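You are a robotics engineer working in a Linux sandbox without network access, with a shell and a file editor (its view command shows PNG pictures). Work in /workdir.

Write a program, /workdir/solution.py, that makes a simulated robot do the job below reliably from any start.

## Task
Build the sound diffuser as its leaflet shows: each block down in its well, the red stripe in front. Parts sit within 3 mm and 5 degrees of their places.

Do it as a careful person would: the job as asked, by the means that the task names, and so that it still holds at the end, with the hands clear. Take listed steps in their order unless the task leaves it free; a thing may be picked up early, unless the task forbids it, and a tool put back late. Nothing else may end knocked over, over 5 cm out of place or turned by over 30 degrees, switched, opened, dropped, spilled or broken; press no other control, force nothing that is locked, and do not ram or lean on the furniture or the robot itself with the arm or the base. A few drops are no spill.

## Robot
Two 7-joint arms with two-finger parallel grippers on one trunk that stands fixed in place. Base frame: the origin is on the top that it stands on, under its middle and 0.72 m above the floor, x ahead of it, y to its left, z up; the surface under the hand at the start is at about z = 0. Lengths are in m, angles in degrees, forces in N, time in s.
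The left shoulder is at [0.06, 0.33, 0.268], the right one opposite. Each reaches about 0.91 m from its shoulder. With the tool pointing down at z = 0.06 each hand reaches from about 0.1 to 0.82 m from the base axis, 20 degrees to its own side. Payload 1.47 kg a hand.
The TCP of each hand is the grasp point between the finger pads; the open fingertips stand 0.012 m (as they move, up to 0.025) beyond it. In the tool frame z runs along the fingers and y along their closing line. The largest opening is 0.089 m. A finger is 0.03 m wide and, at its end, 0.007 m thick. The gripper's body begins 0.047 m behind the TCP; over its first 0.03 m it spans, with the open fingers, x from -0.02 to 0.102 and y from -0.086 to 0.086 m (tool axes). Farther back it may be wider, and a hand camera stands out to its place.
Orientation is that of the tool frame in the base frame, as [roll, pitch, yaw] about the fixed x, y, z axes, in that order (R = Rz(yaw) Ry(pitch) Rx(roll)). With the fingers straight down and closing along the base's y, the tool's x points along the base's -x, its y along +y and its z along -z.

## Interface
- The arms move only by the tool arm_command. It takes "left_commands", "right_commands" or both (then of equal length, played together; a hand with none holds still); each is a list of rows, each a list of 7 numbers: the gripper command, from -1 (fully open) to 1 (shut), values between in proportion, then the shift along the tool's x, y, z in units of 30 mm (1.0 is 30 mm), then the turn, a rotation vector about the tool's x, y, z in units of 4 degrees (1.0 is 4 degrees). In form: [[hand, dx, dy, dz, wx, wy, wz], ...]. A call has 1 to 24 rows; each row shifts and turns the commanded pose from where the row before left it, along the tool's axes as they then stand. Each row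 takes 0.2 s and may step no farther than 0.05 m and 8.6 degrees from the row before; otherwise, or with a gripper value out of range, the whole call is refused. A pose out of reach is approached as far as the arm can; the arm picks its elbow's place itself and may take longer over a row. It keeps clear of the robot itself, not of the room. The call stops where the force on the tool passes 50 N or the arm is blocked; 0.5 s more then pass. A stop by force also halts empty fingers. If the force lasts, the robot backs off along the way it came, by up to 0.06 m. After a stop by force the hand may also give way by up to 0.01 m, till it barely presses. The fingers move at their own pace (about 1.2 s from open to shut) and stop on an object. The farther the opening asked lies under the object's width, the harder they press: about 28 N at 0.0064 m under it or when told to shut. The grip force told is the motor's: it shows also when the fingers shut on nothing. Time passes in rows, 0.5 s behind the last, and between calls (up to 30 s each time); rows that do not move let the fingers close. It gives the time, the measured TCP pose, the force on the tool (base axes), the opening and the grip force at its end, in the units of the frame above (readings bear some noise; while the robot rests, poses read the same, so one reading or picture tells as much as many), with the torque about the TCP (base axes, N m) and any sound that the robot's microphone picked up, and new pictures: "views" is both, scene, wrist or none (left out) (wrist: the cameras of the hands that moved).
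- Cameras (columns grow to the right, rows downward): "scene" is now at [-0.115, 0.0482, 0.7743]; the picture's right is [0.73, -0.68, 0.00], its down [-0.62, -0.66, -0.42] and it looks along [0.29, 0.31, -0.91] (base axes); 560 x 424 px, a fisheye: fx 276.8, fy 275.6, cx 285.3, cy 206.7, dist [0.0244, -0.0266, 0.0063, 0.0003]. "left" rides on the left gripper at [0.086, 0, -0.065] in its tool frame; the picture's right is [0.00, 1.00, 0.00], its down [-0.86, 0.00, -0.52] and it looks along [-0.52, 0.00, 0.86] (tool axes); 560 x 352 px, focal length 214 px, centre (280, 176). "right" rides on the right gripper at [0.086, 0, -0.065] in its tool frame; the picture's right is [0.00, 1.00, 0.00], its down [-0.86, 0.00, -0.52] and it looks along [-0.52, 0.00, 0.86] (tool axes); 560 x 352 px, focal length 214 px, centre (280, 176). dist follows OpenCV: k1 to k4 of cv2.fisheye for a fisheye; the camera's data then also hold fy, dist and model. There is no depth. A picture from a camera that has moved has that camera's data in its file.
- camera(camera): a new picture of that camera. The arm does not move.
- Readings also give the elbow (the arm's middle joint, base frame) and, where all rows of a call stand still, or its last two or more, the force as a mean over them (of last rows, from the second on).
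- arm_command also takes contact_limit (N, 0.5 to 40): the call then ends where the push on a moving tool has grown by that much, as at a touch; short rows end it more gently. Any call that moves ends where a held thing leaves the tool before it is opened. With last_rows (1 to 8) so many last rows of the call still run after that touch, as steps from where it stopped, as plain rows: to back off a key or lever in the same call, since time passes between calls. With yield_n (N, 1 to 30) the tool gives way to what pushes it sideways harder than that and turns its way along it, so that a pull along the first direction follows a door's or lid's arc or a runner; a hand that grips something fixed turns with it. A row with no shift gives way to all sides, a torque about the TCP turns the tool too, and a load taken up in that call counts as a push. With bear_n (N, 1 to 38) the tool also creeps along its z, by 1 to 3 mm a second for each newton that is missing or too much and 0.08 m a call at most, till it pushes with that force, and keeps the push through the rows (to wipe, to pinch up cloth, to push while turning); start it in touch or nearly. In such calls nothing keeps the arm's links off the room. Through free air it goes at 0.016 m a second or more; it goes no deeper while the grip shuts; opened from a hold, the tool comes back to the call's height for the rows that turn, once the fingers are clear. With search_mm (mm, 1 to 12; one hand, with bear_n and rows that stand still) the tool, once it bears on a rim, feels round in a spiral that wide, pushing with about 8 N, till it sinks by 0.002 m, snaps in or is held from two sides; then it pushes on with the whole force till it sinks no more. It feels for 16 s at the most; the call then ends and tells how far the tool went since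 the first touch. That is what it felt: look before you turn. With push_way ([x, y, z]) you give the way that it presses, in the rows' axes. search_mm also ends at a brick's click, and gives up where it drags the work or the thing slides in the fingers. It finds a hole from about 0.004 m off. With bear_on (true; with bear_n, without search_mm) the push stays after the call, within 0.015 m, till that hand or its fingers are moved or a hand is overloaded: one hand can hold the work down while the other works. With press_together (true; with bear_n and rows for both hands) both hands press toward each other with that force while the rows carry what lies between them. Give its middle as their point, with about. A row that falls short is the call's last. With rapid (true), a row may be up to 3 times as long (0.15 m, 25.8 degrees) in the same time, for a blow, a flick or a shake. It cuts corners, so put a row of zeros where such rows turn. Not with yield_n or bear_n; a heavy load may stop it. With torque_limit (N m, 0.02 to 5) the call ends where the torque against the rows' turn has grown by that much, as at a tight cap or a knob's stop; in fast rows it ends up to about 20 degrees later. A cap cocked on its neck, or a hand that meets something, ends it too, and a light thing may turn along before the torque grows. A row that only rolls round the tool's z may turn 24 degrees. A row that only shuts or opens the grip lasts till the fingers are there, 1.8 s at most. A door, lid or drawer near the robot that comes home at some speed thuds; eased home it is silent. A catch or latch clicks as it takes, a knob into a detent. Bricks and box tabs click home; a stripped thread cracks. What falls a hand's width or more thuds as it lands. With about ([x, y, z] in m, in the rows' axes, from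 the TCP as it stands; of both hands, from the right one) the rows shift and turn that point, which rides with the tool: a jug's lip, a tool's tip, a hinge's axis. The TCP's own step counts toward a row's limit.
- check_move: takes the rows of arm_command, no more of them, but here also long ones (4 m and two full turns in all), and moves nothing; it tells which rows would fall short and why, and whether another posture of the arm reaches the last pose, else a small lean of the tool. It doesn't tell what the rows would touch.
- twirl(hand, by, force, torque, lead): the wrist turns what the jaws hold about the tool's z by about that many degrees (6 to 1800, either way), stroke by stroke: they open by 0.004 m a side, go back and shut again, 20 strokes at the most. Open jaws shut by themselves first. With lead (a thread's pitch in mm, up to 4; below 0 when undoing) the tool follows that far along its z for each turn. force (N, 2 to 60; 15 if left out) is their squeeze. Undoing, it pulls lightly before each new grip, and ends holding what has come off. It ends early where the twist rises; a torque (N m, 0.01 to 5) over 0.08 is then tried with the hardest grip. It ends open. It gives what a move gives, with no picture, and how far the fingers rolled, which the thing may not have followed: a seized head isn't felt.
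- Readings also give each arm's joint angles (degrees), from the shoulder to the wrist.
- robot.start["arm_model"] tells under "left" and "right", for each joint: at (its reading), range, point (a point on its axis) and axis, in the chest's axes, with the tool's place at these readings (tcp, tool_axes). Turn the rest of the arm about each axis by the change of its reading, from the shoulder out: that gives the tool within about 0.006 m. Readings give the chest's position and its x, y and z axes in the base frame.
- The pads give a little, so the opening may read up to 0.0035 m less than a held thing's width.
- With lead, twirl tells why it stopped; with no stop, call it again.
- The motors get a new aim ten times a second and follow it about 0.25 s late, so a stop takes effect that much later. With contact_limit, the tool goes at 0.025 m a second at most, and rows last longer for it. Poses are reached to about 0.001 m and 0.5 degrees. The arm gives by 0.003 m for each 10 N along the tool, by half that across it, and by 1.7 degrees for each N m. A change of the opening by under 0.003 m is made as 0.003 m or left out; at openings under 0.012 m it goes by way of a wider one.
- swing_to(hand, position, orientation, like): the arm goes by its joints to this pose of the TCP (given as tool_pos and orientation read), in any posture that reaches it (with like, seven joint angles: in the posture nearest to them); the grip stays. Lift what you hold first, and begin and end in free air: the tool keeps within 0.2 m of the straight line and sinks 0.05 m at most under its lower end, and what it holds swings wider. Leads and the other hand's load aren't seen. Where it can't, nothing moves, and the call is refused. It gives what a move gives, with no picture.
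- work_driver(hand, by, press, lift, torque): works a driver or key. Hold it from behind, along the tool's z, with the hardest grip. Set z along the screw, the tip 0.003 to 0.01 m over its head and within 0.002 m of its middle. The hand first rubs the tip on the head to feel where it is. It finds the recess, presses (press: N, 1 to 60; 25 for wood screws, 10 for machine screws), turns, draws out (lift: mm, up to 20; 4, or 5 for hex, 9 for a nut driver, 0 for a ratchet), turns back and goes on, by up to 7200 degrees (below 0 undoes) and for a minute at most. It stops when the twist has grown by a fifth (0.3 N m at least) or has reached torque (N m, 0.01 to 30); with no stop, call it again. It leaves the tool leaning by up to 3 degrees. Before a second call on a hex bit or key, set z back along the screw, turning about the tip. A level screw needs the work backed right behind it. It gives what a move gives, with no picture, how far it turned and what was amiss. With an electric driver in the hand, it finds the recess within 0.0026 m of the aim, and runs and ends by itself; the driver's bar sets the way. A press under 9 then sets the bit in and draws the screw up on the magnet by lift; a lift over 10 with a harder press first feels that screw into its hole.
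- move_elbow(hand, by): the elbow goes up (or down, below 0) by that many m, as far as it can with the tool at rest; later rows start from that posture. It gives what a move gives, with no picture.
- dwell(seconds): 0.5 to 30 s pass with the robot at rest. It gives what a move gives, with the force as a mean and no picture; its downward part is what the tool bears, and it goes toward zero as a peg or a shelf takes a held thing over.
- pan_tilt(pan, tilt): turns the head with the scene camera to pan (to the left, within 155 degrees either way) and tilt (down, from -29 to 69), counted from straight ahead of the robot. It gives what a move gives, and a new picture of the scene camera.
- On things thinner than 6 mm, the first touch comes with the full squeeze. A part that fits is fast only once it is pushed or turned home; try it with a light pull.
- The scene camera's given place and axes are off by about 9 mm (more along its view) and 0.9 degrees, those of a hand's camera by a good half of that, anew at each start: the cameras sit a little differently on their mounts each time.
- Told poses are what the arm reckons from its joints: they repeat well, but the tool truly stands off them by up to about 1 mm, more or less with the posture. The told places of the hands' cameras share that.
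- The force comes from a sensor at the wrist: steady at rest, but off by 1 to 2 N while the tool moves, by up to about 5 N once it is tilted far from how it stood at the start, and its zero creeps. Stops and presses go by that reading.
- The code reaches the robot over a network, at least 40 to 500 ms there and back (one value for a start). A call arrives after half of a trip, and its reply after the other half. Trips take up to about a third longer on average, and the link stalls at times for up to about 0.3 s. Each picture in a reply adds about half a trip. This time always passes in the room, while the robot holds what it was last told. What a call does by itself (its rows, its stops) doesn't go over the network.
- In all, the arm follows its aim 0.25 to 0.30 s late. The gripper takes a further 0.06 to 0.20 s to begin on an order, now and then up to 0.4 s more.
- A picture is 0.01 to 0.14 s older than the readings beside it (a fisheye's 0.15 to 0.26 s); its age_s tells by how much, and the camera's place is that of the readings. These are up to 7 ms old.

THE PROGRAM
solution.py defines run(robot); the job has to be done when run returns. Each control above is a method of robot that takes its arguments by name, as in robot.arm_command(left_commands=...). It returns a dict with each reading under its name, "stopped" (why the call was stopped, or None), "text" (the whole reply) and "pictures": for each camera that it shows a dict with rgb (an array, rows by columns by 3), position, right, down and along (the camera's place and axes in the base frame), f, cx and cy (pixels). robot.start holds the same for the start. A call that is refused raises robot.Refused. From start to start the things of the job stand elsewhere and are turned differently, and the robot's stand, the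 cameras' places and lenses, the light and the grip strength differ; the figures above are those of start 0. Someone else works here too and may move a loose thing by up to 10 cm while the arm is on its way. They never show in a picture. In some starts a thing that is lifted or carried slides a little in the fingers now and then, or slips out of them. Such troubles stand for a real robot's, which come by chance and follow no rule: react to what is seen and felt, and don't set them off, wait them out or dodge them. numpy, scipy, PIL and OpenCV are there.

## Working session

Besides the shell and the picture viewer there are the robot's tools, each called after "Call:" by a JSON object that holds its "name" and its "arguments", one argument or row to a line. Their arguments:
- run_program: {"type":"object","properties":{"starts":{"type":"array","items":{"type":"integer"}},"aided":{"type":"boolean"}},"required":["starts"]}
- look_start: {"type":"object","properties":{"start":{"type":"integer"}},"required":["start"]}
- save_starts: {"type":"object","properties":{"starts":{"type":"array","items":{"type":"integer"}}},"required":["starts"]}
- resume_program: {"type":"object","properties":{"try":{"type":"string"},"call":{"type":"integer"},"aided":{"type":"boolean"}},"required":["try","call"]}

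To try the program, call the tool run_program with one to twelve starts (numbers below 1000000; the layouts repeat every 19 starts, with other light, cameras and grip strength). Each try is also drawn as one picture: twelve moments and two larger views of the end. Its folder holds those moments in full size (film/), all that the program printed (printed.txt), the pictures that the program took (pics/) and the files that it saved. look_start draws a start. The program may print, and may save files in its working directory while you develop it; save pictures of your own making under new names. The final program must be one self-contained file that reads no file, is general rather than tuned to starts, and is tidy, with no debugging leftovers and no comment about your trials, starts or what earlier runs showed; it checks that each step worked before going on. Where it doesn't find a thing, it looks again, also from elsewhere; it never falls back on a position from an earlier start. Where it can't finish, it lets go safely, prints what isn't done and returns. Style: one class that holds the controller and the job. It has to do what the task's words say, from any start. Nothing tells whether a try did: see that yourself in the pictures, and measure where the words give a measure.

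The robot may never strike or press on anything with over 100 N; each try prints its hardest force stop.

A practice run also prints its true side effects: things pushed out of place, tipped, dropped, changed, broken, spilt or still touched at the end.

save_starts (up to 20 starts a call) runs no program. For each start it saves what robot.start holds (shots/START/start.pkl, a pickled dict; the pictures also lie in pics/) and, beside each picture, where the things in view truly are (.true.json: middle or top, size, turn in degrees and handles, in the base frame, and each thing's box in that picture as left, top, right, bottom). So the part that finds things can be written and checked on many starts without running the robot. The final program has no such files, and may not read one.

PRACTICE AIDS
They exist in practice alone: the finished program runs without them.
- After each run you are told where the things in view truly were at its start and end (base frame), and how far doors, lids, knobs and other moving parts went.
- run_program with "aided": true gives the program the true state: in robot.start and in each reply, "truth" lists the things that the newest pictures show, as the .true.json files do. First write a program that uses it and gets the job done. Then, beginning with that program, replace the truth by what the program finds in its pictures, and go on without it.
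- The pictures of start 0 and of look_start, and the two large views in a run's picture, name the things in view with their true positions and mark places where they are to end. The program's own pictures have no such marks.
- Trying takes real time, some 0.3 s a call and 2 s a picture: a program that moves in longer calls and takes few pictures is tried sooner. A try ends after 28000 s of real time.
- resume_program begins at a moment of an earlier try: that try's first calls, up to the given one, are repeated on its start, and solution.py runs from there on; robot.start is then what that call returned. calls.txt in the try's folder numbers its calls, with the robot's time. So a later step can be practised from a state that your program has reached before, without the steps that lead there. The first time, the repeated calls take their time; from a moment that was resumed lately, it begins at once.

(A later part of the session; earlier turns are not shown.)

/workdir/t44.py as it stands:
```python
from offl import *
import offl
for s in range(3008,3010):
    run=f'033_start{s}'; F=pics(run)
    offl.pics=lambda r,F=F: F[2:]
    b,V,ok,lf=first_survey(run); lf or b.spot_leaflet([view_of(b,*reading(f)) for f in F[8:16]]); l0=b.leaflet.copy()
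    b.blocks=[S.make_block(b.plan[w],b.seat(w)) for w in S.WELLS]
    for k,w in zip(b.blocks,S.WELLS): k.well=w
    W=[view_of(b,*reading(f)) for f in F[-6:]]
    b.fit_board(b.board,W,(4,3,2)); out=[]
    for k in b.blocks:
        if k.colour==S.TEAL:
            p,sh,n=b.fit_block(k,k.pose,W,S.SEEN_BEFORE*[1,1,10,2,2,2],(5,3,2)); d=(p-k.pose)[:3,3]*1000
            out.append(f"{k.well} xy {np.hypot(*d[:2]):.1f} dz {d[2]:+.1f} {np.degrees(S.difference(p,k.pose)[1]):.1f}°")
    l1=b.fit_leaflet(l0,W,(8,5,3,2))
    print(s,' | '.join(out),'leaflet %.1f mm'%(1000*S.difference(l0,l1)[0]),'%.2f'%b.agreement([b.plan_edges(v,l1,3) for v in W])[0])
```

View /workdir/tmp.png

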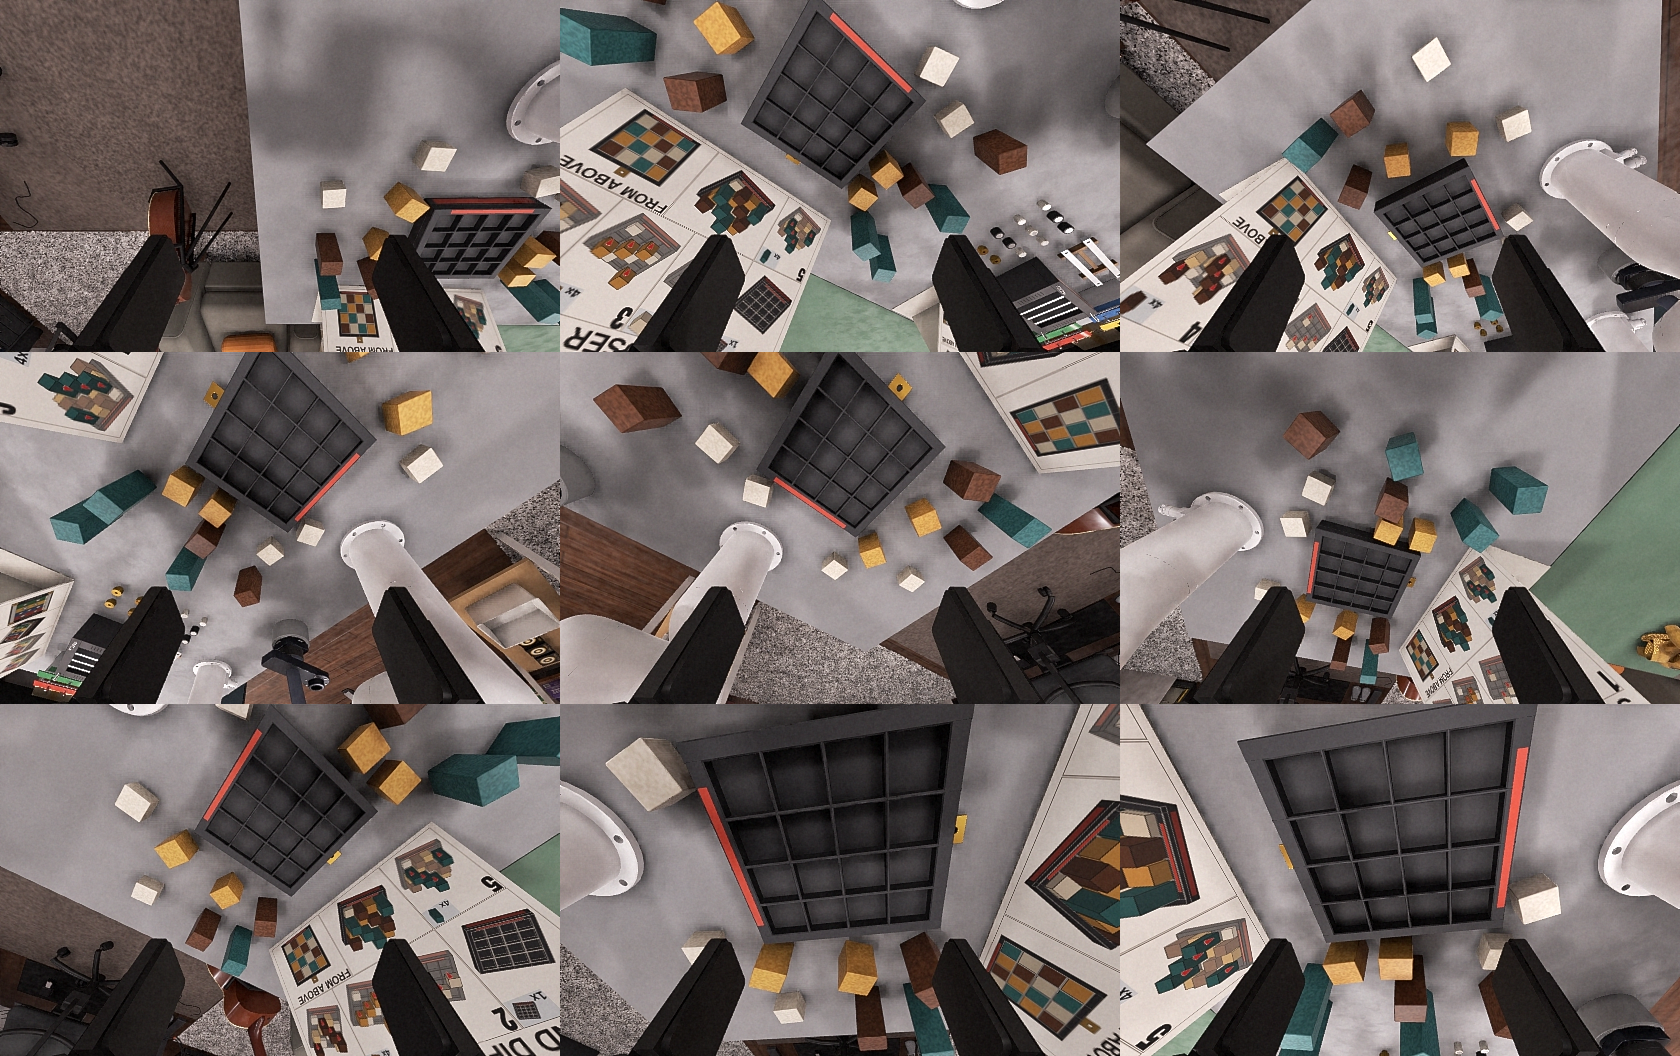

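Call:
{"name": "run_program", "arguments": {
  "starts": [3010,3011,3012,3013,3014,3015,3016,3017,3018]
}}

```text
start 3010: the program ran to its end; ended at 593 s after 314 calls; force stops 0; side effects: none; picture: runs/035_start3010/film.png
truly, at the start (base frame, m): diffuser board middle [0.483, 0.362, 0.019], turned 91.0 degrees; white diffuser block middle [0.662, 0.245, 0.015], turned 85.0 degrees; white diffuser block middle [0.631, 0.605, 0.015], turned 124.0 degrees; white diffuser block middle [0.614, 0.175, 0.015], turned 85.0 degrees; white diffuser block middle [0.605, 0.69, 0.015], turned 49.0 degrees; yellow diffuser block middle [0.508, 0.208, 0.026], turned 77.0 degrees; yellow diffuser block middle [0.697, 0.437, 0.026], turned 70.0 degrees; yellow diffuser block middle [0.428, 0.224, 0.026], turned 92.0 degrees; yellow diffuser block middle [0.493, 0.542, 0.026], turned 34.0 degrees; brown diffuser block middle [0.516, 0.123, 0.037], turned -4.0 degrees; brown diffuser block middle [0.403, 0.504, 0.037], turned 107.0 degrees; brown diffuser block middle [0.598, 0.028, 0.037], turned 147.0 degrees; brown diffuser block middle [0.399, 0.616, 0.037], turned 94.0 degrees; teal diffuser block middle [0.4, 0.164, 0.048], turned 79.0 degrees; teal diffuser block middle [0.501, 0.046, 0.048], turned 117.0 degrees; teal diffuser block middle [0.325, 0.623, 0.048], turned 81.0 degrees
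truly, at the end (base frame, m): diffuser board middle [0.483, 0.362, 0.019], turned 91.0 degrees; white diffuser block middle [0.429, 0.383, 0.041], turned 90.0 degrees; white diffuser block middle [0.517, 0.297, 0.041], turned 91.0 degrees; white diffuser block middle [0.56, 0.429, 0.041], turned 91.0 degrees; white diffuser block middle [0.472, 0.34, 0.041], turned 90.0 degrees; yellow diffuser block middle [0.472, 0.427, 0.052], turned 90.0 degrees; yellow diffuser block middle [0.516, 0.384, 0.052], turned 91.0 degrees; yellow diffuser block middle [0.429, 0.295, 0.052], turned 91.0 degrees; yellow diffuser block middle [0.561, 0.341, 0.052], turned 91.0 degrees; brown diffuser block middle [0.561, 0.384, 0.063], turned 1.0 degrees; brown diffuser block middle [0.428, 0.427, 0.063], turned 1.0 degrees; brown diffuser block middle [0.517, 0.34, 0.063], turned -89.0 degrees; brown diffuser block middle [0.473, 0.296, 0.063], turned 91.0 degrees; teal diffuser block middle [0.516, 0.429, 0.074], turned 91.0 degrees; teal diffuser block middle [0.473, 0.384, 0.074], turned 90.0 degrees; teal diffuser block middle [0.429, 0.34, 0.074], turned 91.0 degrees
Done: all 16 blocks are down in their wells.

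start 3011: the program ran to its end; ended at 876 s after 445 calls; force stops 0; side effects: none; picture: runs/035_start3011/film.png
truly, at the start (base frame, m): diffuser board middle [0.623, 0.377, 0.019], turned -88.0 degrees; white diffuser block middle [0.642, 0.212, 0.015], turned 81.0 degrees; white diffuser block middle [0.657, 0.619, 0.015], turned 83.0 degrees; white diffuser block middle [0.557, 0.197, 0.015], turned 93.0 degrees; white diffuser block middle [0.603, 0.712, 0.015], turned 74.0 degrees; yellow diffuser block middle [0.424, 0.309, 0.026], turned 55.0 degrees; yellow diffuser block middle [0.623, 0.549, 0.026], turned 100.0 degrees; yellow diffuser block middle [0.486, 0.236, 0.026], turned -97.0 degrees; yellow diffuser block middle [0.505, 0.567, 0.026], turned 108.0 degrees; brown diffuser block middle [0.479, 0.16, 0.037], turned -40.0 degrees; brown diffuser block middle [0.469, 0.421, 0.037], turned 82.0 degrees; brown diffuser block middle [0.644, 0.098, 0.037], turned 74.0 degrees; brown diffuser block middle [0.419, 0.535, 0.037], turned 155.0 degrees; teal diffuser block middle [0.413, 0.139, 0.048], turned 91.0 degrees; teal diffuser block middle [0.503, 0.077, 0.048], turned 104.0 degrees; teal diffuser block middle [0.344, 0.64, 0.048], turned 103.0 degrees
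truly, at the end (base frame, m): diffuser board middle [0.623, 0.377, 0.019], turned -88.0 degrees; white diffuser block middle [0.678, 0.356, 0.041], turned 92.0 degrees; white diffuser block middle [0.587, 0.442, 0.041], turned -89.0 degrees; white diffuser block middle [0.547, 0.309, 0.041], turned 91.0 degrees; white diffuser block middle [0.632, 0.399, 0.041], turned 2.0 degrees; yellow diffuser block middle [0.544, 0.397, 0.052], turned 92.0 degrees; yellow diffuser block middle [0.59, 0.354, 0.052], turned -178.0 degrees; yellow diffuser block middle [0.635, 0.311, 0.052], turned -88.0 degrees; yellow diffuser block middle [0.675, 0.444, 0.052], turned 2.0 degrees; brown diffuser block middle [0.546, 0.352, 0.063], turned -88.0 degrees; brown diffuser block middle [0.679, 0.312, 0.063], turned 91.0 degrees; brown diffuser block middle [0.588, 0.398, 0.063], turned 92.0 degrees; brown diffuser block middle [0.631, 0.443, 0.063], turned 92.0 degrees; teal diffuser block middle [0.543, 0.441, 0.074], turned 92.0 degrees; teal diffuser block middle [0.677, 0.4, 0.074], turned 2.0 degrees; teal diffuser block middle [0.591, 0.31, 0.074], turned 92.0 degrees
Trying again: the hand did not get down to the block.
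Trying again: stopped in row 3 (left hand): the held thing left the tool; the commanded pose is now the measured one.
Trying again: stopped in row 5 (left hand): the held thing left the tool; the commanded pose is now the measured one.
Trying again: stopped in row 3 (left hand): the held thing left the tool; the commanded pose is now the measured one.
Done: all 16 blocks are down in their wells.

start 3012: the program ran to its end; ended at 604 s after 317 calls; force stops 0; side effects: none; picture: runs/035_start3012/film.png
truly, at the start (base frame, m): diffuser board middle [0.506, 0.365, 0.019], turned -92.0 degrees; white diffuser block middle [0.671, 0.327, 0.015], turned 130.0 degrees; white diffuser block middle [0.641, 0.585, 0.015], turned 73.0 degrees; white diffuser block middle [0.593, 0.203, 0.015], turned 61.0 degrees; white diffuser block middle [0.687, 0.655, 0.015], turned -89.0 degrees; yellow diffuser block middle [0.505, 0.225, 0.026], turned 90.0 degrees; yellow diffuser block middle [0.557, 0.547, 0.026], turned 13.0 degrees; yellow diffuser block middle [0.42, 0.22, 0.026], turned 95.0 degrees; yellow diffuser block middle [0.482, 0.545, 0.026], turned -84.0 degrees; brown diffuser block middle [0.51, 0.138, 0.037], turned 99.0 degrees; brown diffuser block middle [0.409, 0.512, 0.037], turned 87.0 degrees; brown diffuser block middle [0.616, 0.077, 0.037], turned 73.0 degrees; brown diffuser block middle [0.515, 0.652, 0.037], turned 78.0 degrees; teal diffuser block middle [0.438, 0.145, 0.048], turned 83.0 degrees; teal diffuser block middle [0.491, 0.071, 0.048], turned 103.0 degrees; teal diffuser block middle [0.348, 0.641, 0.048], turned 117.0 degrees
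truly, at the end (base frame, m): diffuser board middle [0.506, 0.365, 0.019], turned -92.0 degrees; white diffuser block middle [0.559, 0.342, 0.041], turned 178.0 degrees; white diffuser block middle [0.474, 0.432, 0.041], turned -92.0 degrees; white diffuser block middle [0.425, 0.301, 0.041], turned 88.0 degrees; white diffuser block middle [0.516, 0.387, 0.041], turned -91.0 degrees; yellow diffuser block middle [0.562, 0.43, 0.052], turned 89.0 degrees; yellow diffuser block middle [0.471, 0.344, 0.052], turned -1.0 degrees; yellow diffuser block middle [0.514, 0.299, 0.052], turned 88.0 degrees; yellow diffuser block middle [0.428, 0.389, 0.052], turned -92.0 degrees; brown diffuser block middle [0.472, 0.388, 0.063], turned 88.0 degrees; brown diffuser block middle [0.518, 0.431, 0.063], turned -2.0 degrees; brown diffuser block middle [0.427, 0.345, 0.063], turned 178.0 degrees; brown diffuser block middle [0.558, 0.297, 0.063], turned -2.0 degrees; teal diffuser block middle [0.47, 0.301, 0.074], turned 178.0 degrees; teal diffuser block middle [0.56, 0.385, 0.074], turned 179.0 degrees; teal diffuser block middle [0.515, 0.343, 0.074], turned 89.0 degrees
Done: all 16 blocks are down in their wells.

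start 3013: the program ran to its end; ended at 929 s after 497 calls; force stops 0; side effects: none; picture: runs/035_start3013/film.png
truly, at the start (base frame, m): diffuser board middle [0.475, 0.362, 0.019], turned 90.0 degrees; white diffuser block middle [0.513, 0.177, 0.015], turned -67.0 degrees; white diffuser block middle [0.716, 0.563, 0.015], turned 121.0 degrees; white diffuser block middle [0.602, 0.165, 0.015], turned 0.0 degrees; white diffuser block middle [0.638, 0.717, 0.015], turned 110.0 degrees; yellow diffuser block middle [0.636, 0.286, 0.026], turned 171.0 degrees; yellow diffuser block middle [0.707, 0.414, 0.026], turned 97.0 degrees; yellow diffuser block middle [0.4, 0.219, 0.026], turned 84.0 degrees; yellow diffuser block middle [0.576, 0.515, 0.026], turned 91.0 degrees; brown diffuser block middle [0.499, 0.109, 0.037], turned 70.0 degrees; brown diffuser block middle [0.39, 0.522, 0.037], turned -50.0 degrees; brown diffuser block middle [0.669, 0.119, 0.037], turned 94.0 degrees; brown diffuser block middle [0.51, 0.609, 0.037], turned 69.0 degrees; teal diffuser block middle [0.4, 0.143, 0.048], turned -21.0 degrees; teal diffuser block middle [0.491, 0.007, 0.048], turned 98.0 degrees; teal diffuser block middle [0.429, 0.651, 0.048], turned 93.0 degrees
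truly, at the end (base frame, m): diffuser board middle [0.475, 0.362, 0.019], turned 90.0 degrees; white diffuser block middle [0.422, 0.383, 0.041], turned 0.0 degrees; white diffuser block middle [0.465, 0.339, 0.041], turned 90.0 degrees; white diffuser block middle [0.509, 0.296, 0.041], turned 90.0 degrees; white diffuser block middle [0.554, 0.427, 0.041], turned 0.0 degrees; yellow diffuser block middle [0.465, 0.427, 0.052], turned 90.0 degrees; yellow diffuser block middle [0.51, 0.384, 0.052], turned 0.0 degrees; yellow diffuser block middle [0.421, 0.295, 0.052], turned 90.0 degrees; yellow diffuser block middle [0.553, 0.34, 0.052], turned 90.0 degrees; brown diffuser block middle [0.466, 0.295, 0.063], turned 180.0 degrees; brown diffuser block middle [0.421, 0.427, 0.063], turned -90.0 degrees; brown diffuser block middle [0.509, 0.34, 0.063], turned 0.0 degrees; brown diffuser block middle [0.553, 0.384, 0.063], turned 0.0 degrees; teal diffuser block middle [0.51, 0.427, 0.074], turned 0.0 degrees; teal diffuser block middle [0.554, 0.295, 0.074], turned 180.0 degrees; teal diffuser block middle [0.466, 0.384, 0.074], turned 90.0 degrees
Trying again: the hand did not get down to the block.
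Trying again: the hand did not get down to the block.
Trying again: stopped in row 3 (left hand): the held thing left the tool; the commanded pose is now the measured one.
Trying again: stopped in row 3 (left hand): the held thing left the tool; the commanded pose is now the measured one.
Done: all 16 blocks are down in their wells.

start 3014: the program ran to its end; ended at 888 s after 379 calls; force stops 0; side effects: none; picture: runs/035_start3014/film.png
truly, at the start (base frame, m): diffuser board middle [0.337, -0.421, 0.019], turned -87.0 degrees; white diffuser block middle [0.208, -0.277, 0.015], turned -86.0 degrees; white diffuser block middle [0.185, -0.625, 0.015], turned -83.0 degrees; white diffuser block middle [0.276, -0.254, 0.015], turned 96.0 degrees; white diffuser block middle [0.215, -0.69, 0.015], turned -63.0 degrees; yellow diffuser block middle [0.336, -0.264, 0.026], turned -95.0 degrees; yellow diffuser block middle [0.281, -0.582, 0.026], turned 38.0 degrees; yellow diffuser block middle [0.431, -0.263, 0.026], turned 106.0 degrees; yellow diffuser block middle [0.373, -0.606, 0.026], turned -107.0 degrees; brown diffuser block middle [0.416, -0.152, 0.037], turned -97.0 degrees; brown diffuser block middle [0.441, -0.617, 0.037], turned -90.0 degrees; brown diffuser block middle [0.233, -0.132, 0.037], turned -127.0 degrees; brown diffuser block middle [0.342, -0.679, 0.037], turned -25.0 degrees; teal diffuser block middle [0.503, -0.186, 0.048], turned -99.0 degrees; teal diffuser block middle [0.355, -0.134, 0.048], turned -86.0 degrees; teal diffuser block middle [0.418, -0.696, 0.048], turned -141.0 degrees
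truly, at the end (base frame, m): diffuser board middle [0.338, -0.422, 0.019], turned -87.0 degrees; white diffuser block middle [0.263, -0.491, 0.041], turned -88.0 degrees; white diffuser block middle [0.347, -0.399, 0.041], turned -87.0 degrees; white diffuser block middle [0.301, -0.357, 0.041], turned 3.0 degrees; white diffuser block middle [0.393, -0.441, 0.041], turned -87.0 degrees; yellow diffuser block middle [0.389, -0.353, 0.052], turned -88.0 degrees; yellow diffuser block middle [0.305, -0.445, 0.052], turned 93.0 degrees; yellow diffuser block middle [0.351, -0.487, 0.052], turned 93.0 degrees; yellow diffuser block middle [0.259, -0.403, 0.052], turned 2.0 degrees; brown diffuser block middle [0.261, -0.447, 0.063], turned -87.0 degrees; brown diffuser block middle [0.345, -0.355, 0.063], turned 3.0 degrees; brown diffuser block middle [0.395, -0.485, 0.063], turned 3.0 degrees; brown diffuser block middle [0.303, -0.401, 0.063], turned 3.0 degrees; teal diffuser block middle [0.307, -0.489, 0.074], turned -87.0 degrees; teal diffuser block middle [0.257, -0.359, 0.074], turned -177.0 degrees; teal diffuser block middle [0.348, -0.443, 0.074], turned -177.0 degrees
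Trying again: stopped in row 1 (right hand): the held thing left the tool; the commanded pose is now the measured one.
Done: all 16 blocks are down in their wells.

start 3015: the program ran to its end; ended at 715 s after 320 calls; force stops 0; side effects: none; picture: runs/035_start3015/film.png
truly, at the start (base frame, m): diffuser board middle [0.476, 0.375, 0.019], turned 93.0 degrees; white diffuser block middle [0.679, 0.288, 0.015], turned 80.0 degrees; white diffuser block middle [0.658, 0.546, 0.015], turned 103.0 degrees; white diffuser block middle [0.574, 0.203, 0.015], turned 55.0 degrees; white diffuser block middle [0.483, 0.698, 0.015], turned 166.0 degrees; yellow diffuser block middle [0.5, 0.227, 0.026], turned -160.0 degrees; yellow diffuser block middle [0.663, 0.417, 0.026], turned 80.0 degrees; yellow diffuser block middle [0.395, 0.23, 0.026], turned 78.0 degrees; yellow diffuser block middle [0.504, 0.533, 0.026], turned 121.0 degrees; brown diffuser block middle [0.503, 0.136, 0.037], turned 87.0 degrees; brown diffuser block middle [0.387, 0.532, 0.037], turned 68.0 degrees; brown diffuser block middle [0.689, 0.164, 0.037], turned 95.0 degrees; brown diffuser block middle [0.521, 0.608, 0.037], turned 94.0 degrees; teal diffuser block middle [0.436, 0.149, 0.048], turned 95.0 degrees; teal diffuser block middle [0.52, 0.026, 0.048], turned 94.0 degrees; teal diffuser block middle [0.378, 0.613, 0.048], turned 103.0 degrees
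truly, at the end (base frame, m): diffuser board middle [0.477, 0.375, 0.019], turned 93.0 degrees; white diffuser block middle [0.468, 0.352, 0.041], turned 92.0 degrees; white diffuser block middle [0.552, 0.444, 0.041], turned 3.0 degrees; white diffuser block middle [0.422, 0.394, 0.041], turned 93.0 degrees; white diffuser block middle [0.514, 0.311, 0.041], turned -178.0 degrees; yellow diffuser block middle [0.464, 0.44, 0.052], turned -178.0 degrees; yellow diffuser block middle [0.509, 0.399, 0.052], turned 2.0 degrees; yellow diffuser block middle [0.426, 0.307, 0.052], turned 93.0 degrees; yellow diffuser block middle [0.556, 0.356, 0.052], turned 92.0 degrees; brown diffuser block middle [0.47, 0.309, 0.063], turned 92.0 degrees; brown diffuser block middle [0.42, 0.438, 0.063], turned 3.0 degrees; brown diffuser block middle [0.512, 0.354, 0.063], turned -177.0 degrees; brown diffuser block middle [0.554, 0.4, 0.063], turned 3.0 degrees; teal diffuser block middle [0.508, 0.442, 0.074], turned 93.0 degrees; teal diffuser block middle [0.466, 0.396, 0.074], turned 92.0 degrees; teal diffuser block middle [0.424, 0.35, 0.074], turned 93.0 degrees
Done: all 16 blocks are down in their wells.

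start 3016: the program ran to its end; ended at 628 s after 314 calls; force stops 0; side effects: none; picture: runs/035_start3016/film.png
truly, at the start (base frame, m): diffuser board middle [0.458, 0.38, 0.019], turned 90.0 degrees; white diffuser block middle [0.651, 0.325, 0.015], turned 117.0 degrees; white diffuser block middle [0.554, 0.546, 0.015], turned 100.0 degrees; white diffuser block middle [0.558, 0.143, 0.015], turned 68.0 degrees; white diffuser block middle [0.604, 0.685, 0.015], turned 91.0 degrees; yellow diffuser block middle [0.485, 0.233, 0.026], turned 66.0 degrees; yellow diffuser block middle [0.672, 0.452, 0.026], turned -95.0 degrees; yellow diffuser block middle [0.398, 0.227, 0.026], turned 75.0 degrees; yellow diffuser block middle [0.468, 0.581, 0.026], turned 66.0 degrees; brown diffuser block middle [0.476, 0.138, 0.037], turned 76.0 degrees; brown diffuser block middle [0.39, 0.531, 0.037], turned 110.0 degrees; brown diffuser block middle [0.663, 0.166, 0.037], turned 71.0 degrees; brown diffuser block middle [0.498, 0.646, 0.037], turned 94.0 degrees; teal diffuser block middle [0.398, 0.144, 0.048], turned 95.0 degrees; teal diffuser block middle [0.502, 0.066, 0.048], turned 114.0 degrees; teal diffuser block middle [0.382, 0.631, 0.048], turned 120.0 degrees
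truly, at the end (base frame, m): diffuser board middle [0.458, 0.38, 0.019], turned 90.0 degrees; white diffuser block middle [0.492, 0.314, 0.041], turned -180.0 degrees; white diffuser block middle [0.536, 0.445, 0.041], turned 0.0 degrees; white diffuser block middle [0.404, 0.402, 0.041], turned 90.0 degrees; white diffuser block middle [0.448, 0.358, 0.041], turned 90.0 degrees; yellow diffuser block middle [0.536, 0.358, 0.052], turned 90.0 degrees; yellow diffuser block middle [0.492, 0.402, 0.052], turned 180.0 degrees; yellow diffuser block middle [0.404, 0.314, 0.052], turned 90.0 degrees; yellow diffuser block middle [0.448, 0.446, 0.052], turned -90.0 degrees; brown diffuser block middle [0.448, 0.314, 0.063], turned 90.0 degrees; brown diffuser block middle [0.404, 0.446, 0.063], turned 0.0 degrees; brown diffuser block middle [0.536, 0.402, 0.063], turned 0.0 degrees; brown diffuser block middle [0.492, 0.358, 0.063], turned 90.0 degrees; teal diffuser block middle [0.536, 0.314, 0.074], turned -180.0 degrees; teal diffuser block middle [0.448, 0.402, 0.074], turned 90.0 degrees; teal diffuser block middle [0.492, 0.446, 0.074], turned -90.0 degrees
Done: all 16 blocks are down in their wells.

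start 3017: the program ran to its end; ended at 647 s after 301 calls; force stops 0; side effects: none; picture: runs/035_start3017/film.png
truly, at the start (base frame, m): diffuser board middle [0.489, 0.389, 0.019], turned 94.0 degrees; white diffuser block middle [0.69, 0.29, 0.015], turned 132.0 degrees; white diffuser block middle [0.66, 0.555, 0.015], turned 105.0 degrees; white diffuser block middle [0.593, 0.136, 0.015], turned 80.0 degrees; white diffuser block middle [0.603, 0.705, 0.015], turned 113.0 degrees; yellow diffuser block middle [0.478, 0.244, 0.026], turned 99.0 degrees; yellow diffuser block middle [0.664, 0.465, 0.026], turned 87.0 degrees; yellow diffuser block middle [0.416, 0.219, 0.026], turned 91.0 degrees; yellow diffuser block middle [0.495, 0.554, 0.026], turned 63.0 degrees; brown diffuser block middle [0.485, 0.153, 0.037], turned -19.0 degrees; brown diffuser block middle [0.409, 0.557, 0.037], turned 99.0 degrees; brown diffuser block middle [0.673, 0.167, 0.037], turned 143.0 degrees; brown diffuser block middle [0.49, 0.63, 0.037], turned 97.0 degrees; teal diffuser block middle [0.408, 0.153, 0.048], turned 84.0 degrees; teal diffuser block middle [0.492, 0.046, 0.048], turned 102.0 degrees; teal diffuser block middle [0.395, 0.645, 0.048], turned 104.0 degrees
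truly, at the end (base frame, m): diffuser board middle [0.489, 0.389, 0.019], turned 94.0 degrees; white diffuser block middle [0.527, 0.325, 0.041], turned -176.0 degrees; white diffuser block middle [0.481, 0.366, 0.041], turned 94.0 degrees; white diffuser block middle [0.433, 0.407, 0.041], turned 94.0 degrees; white diffuser block middle [0.562, 0.46, 0.041], turned -86.0 degrees; yellow diffuser block middle [0.475, 0.454, 0.052], turned 94.0 degrees; yellow diffuser block middle [0.521, 0.413, 0.052], turned 94.0 degrees; yellow diffuser block middle [0.439, 0.32, 0.052], turned 94.0 degrees; yellow diffuser block middle [0.568, 0.372, 0.052], turned 93.0 degrees; brown diffuser block middle [0.483, 0.322, 0.063], turned 4.0 degrees; brown diffuser block middle [0.43, 0.451, 0.063], turned 4.0 degrees; brown diffuser block middle [0.524, 0.369, 0.063], turned -86.0 degrees; brown diffuser block middle [0.565, 0.416, 0.063], turned 4.0 degrees; teal diffuser block middle [0.519, 0.457, 0.074], turned 94.0 degrees; teal diffuser block middle [0.477, 0.41, 0.074], turned 94.0 degrees; teal diffuser block middle [0.571, 0.328, 0.074], turned 94.0 degrees
Done: all 16 blocks are down in their wells.

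start 3018: the program ran to its end; ended at 942 s after 434 calls; force stops 0; side effects: none; picture: runs/035_start3018/film.png
truly, at the start (base frame, m): diffuser board middle [0.369, -0.432, 0.019], turned -91.0 degrees; white diffuser block middle [0.194, -0.363, 0.015], turned -75.0 degrees; white diffuser block middle [0.166, -0.584, 0.015], turned -75.0 degrees; white diffuser block middle [0.203, -0.299, 0.015], turned -100.0 degrees; white diffuser block middle [0.395, -0.779, 0.015], turned -128.0 degrees; yellow diffuser block middle [0.34, -0.255, 0.026], turned -114.0 degrees; yellow diffuser block middle [0.188, -0.514, 0.026], turned -119.0 degrees; yellow diffuser block middle [0.464, -0.28, 0.026], turned 20.0 degrees; yellow diffuser block middle [0.276, -0.579, 0.026], turned -90.0 degrees; brown diffuser block middle [0.366, -0.17, 0.037], turned -109.0 degrees; brown diffuser block middle [0.46, -0.596, 0.037], turned -94.0 degrees; brown diffuser block middle [0.212, -0.203, 0.037], turned 172.0 degrees; brown diffuser block middle [0.375, -0.694, 0.037], turned 129.0 degrees; teal diffuser block middle [0.458, -0.185, 0.048], turned -100.0 degrees; teal diffuser block middle [0.358, -0.09, 0.048], turned -52.0 degrees; teal diffuser block middle [0.462, -0.68, 0.048], turned -103.0 degrees
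truly, at the end (base frame, m): diffuser board middle [0.369, -0.432, 0.019], turned -91.0 degrees; white diffuser block middle [0.423, -0.456, 0.041], turned 179.0 degrees; white diffuser block middle [0.29, -0.497, 0.041], turned -1.0 degrees; white diffuser block middle [0.336, -0.366, 0.041], turned -1.0 degrees; white diffuser block middle [0.38, -0.411, 0.041], turned 179.0 degrees; yellow diffuser block middle [0.292, -0.409, 0.052], turned 180.0 degrees; yellow diffuser block middle [0.424, -0.367, 0.052], turned -91.0 degrees; yellow diffuser block middle [0.379, -0.499, 0.052], turned 179.0 degrees; yellow diffuser block middle [0.335, -0.454, 0.052], turned -1.0 degrees; brown diffuser block middle [0.38, -0.367, 0.063], turned 179.0 degrees; brown diffuser block middle [0.291, -0.454, 0.063], turned -1.0 degrees; brown diffuser block middle [0.422, -0.499, 0.063], turned 0.0 degrees; brown diffuser block middle [0.335, -0.41, 0.063], turned 179.0 degrees; teal diffuser block middle [0.292, -0.366, 0.074], turned -91.0 degrees; teal diffuser block middle [0.335, -0.498, 0.074], turned -91.0 degrees; teal diffuser block middle [0.379, -0.454, 0.074], turned -90.0 degrees
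Trying again: stopped in row 1 (right hand): the held thing left the tool; the commanded pose is now the measured one.
Trying again: stopped in row 4 (right hand): the held thing left the tool; the commanded pose is now the measured one.
Done: all 16 blocks are down in their wells.
```

```bash
cd /workdir; sed -i "s/range(3008,3010)/range(3010,3019)/; s/033_start/035_start/" t44.py; python3 t44.py; cmp solution.py final.py && cmp solution.py runs/035_start3018/solution.py && cmp solution.py runs/033_start3000/solution.py && echo same; for p in "left the tool" "did not get down" "did not close"; do echo "$p: $(cat runs/03[35]_start30*/printed.txt | grep -c "$p") in $(grep -l "$p" runs/03[35]_start30*/printed.txt | wc -l)"; done; cat runs/03[35]_start30*/printed.txt | grep -v "left the tool\|did not get down\|did not close" | sort | uniq -c
python3 - <<'E'
import cv2,numpy as np,glob
ims=[]
for s in range(3010,3019):
    F=sorted(glob.glob(f'runs/035_start{s}/pics/*.png'))
    im=cv2.imread(F[-3]); im=np.clip(im*(200/np.percentile(im,98)),0,255).astype(np.uint8)
    im=np.ascontiguousarray(im[0:220,130:430]); cv2.putText(im,str(s),(5,15),0,.5,(0,255,0),1); ims.append(im)
cv2.imwrite('tmp/last35.png',np.vstack([np.hstack(ims[i:i+3]) for i in (0,3,6)]))
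E
```

```text
3010 (0, 0) xy 0.6 dz +0.6 1.0° | (1, 3) xy 0.8 dz +0.7 0.6° | (2, 2) xy 0.6 dz +0.3 1.3° | (3, 1) xy 0.5 dz +0.8 0.7° leaflet 0.9 mm 0.94
3011 (0, 0) xy 0.6 dz +0.3 0.4° | (1, 3) xy 0.6 dz +0.8 1.0° | (2, 2) xy 0.2 dz +0.4 0.9° | (3, 1) xy 0.3 dz +0.4 0.4° leaflet 0.5 mm 0.94
3012 (0, 0) xy 0.4 dz +0.4 0.8° | (1, 3) xy 0.6 dz +0.5 0.8° | (2, 2) xy 0.4 dz +0.0 0.9° | (3, 1) xy 0.4 dz +0.3 0.3° leaflet 2.4 mm 1.00
3013 (0, 0) xy 0.4 dz +0.3 0.5° | (1, 3) xy 0.3 dz +0.4 0.7° | (2, 2) xy 0.7 dz +0.3 1.4° | (3, 1) xy 0.1 dz +0.6 0.3° leaflet 5.1 mm 0.94
3014 (0, 0) xy 0.3 dz +0.2 0.4° | (1, 3) xy 0.3 dz +0.0 0.3° | (2, 2) xy 1.1 dz -0.3 0.7° | (3, 1) xy 0.9 dz +0.4 1.1° leaflet 2.8 mm 0.84
3015 (0, 0) xy 0.3 dz +0.2 0.8° | (1, 3) xy 0.2 dz +0.5 0.4° | (2, 2) xy 0.5 dz -0.3 1.6° | (3, 1) xy 0.4 dz +0.2 0.3° leaflet 0.3 mm 1.00
3016 (0, 0) xy 0.7 dz +0.2 0.7° | (1, 3) xy 0.6 dz +0.4 0.3° | (2, 2) xy 0.5 dz +0.2 0.3° | (3, 1) xy 0.2 dz +0.4 0.4° leaflet 0.7 mm 1.00
3017 (0, 0) xy 0.3 dz +0.1 0.7° | (1, 3) xy 0.1 dz +0.9 0.6° | (2, 2) xy 0.8 dz +0.1 1.4° | (3, 1) xy 0.6 dz +0.5 0.5° leaflet 0.3 mm 0.97
3018 (0, 0) xy 0.5 dz +0.8 0.6° | (1, 3) xy 0.4 dz +0.2 0.6° | (2, 2) xy 0.1 dz +0.1 0.8° | (3, 1) xy 0.9 dz +0.5 1.0° leaflet 0.3 mm 0.82
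same
left the tool: 14 in 7
did not get down: 4 in 3
did not close: 2 in 2
     19 Done: all 16 blocks are down in their wells.
```

View /workdir/tmp/last35.png

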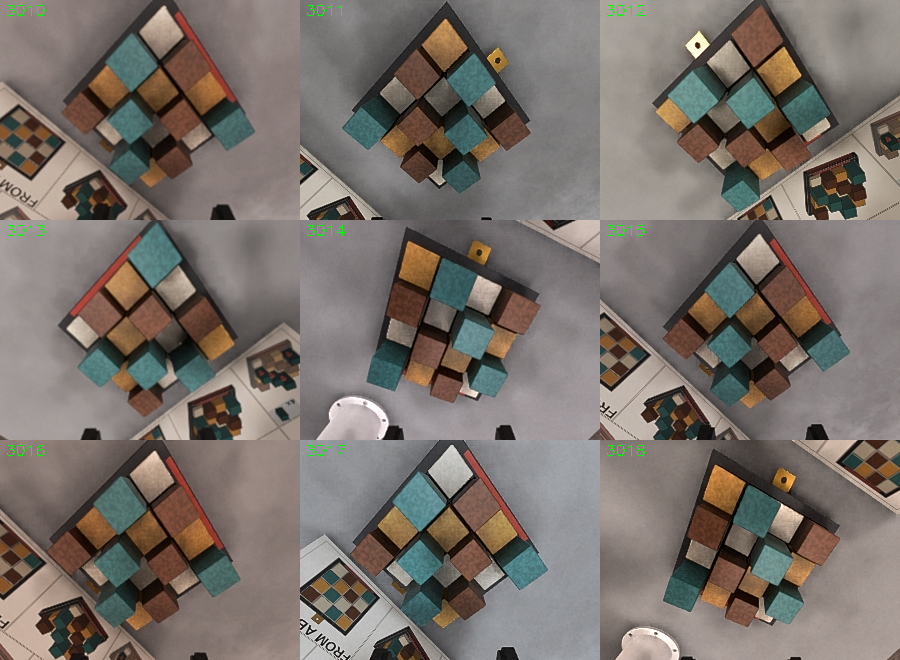

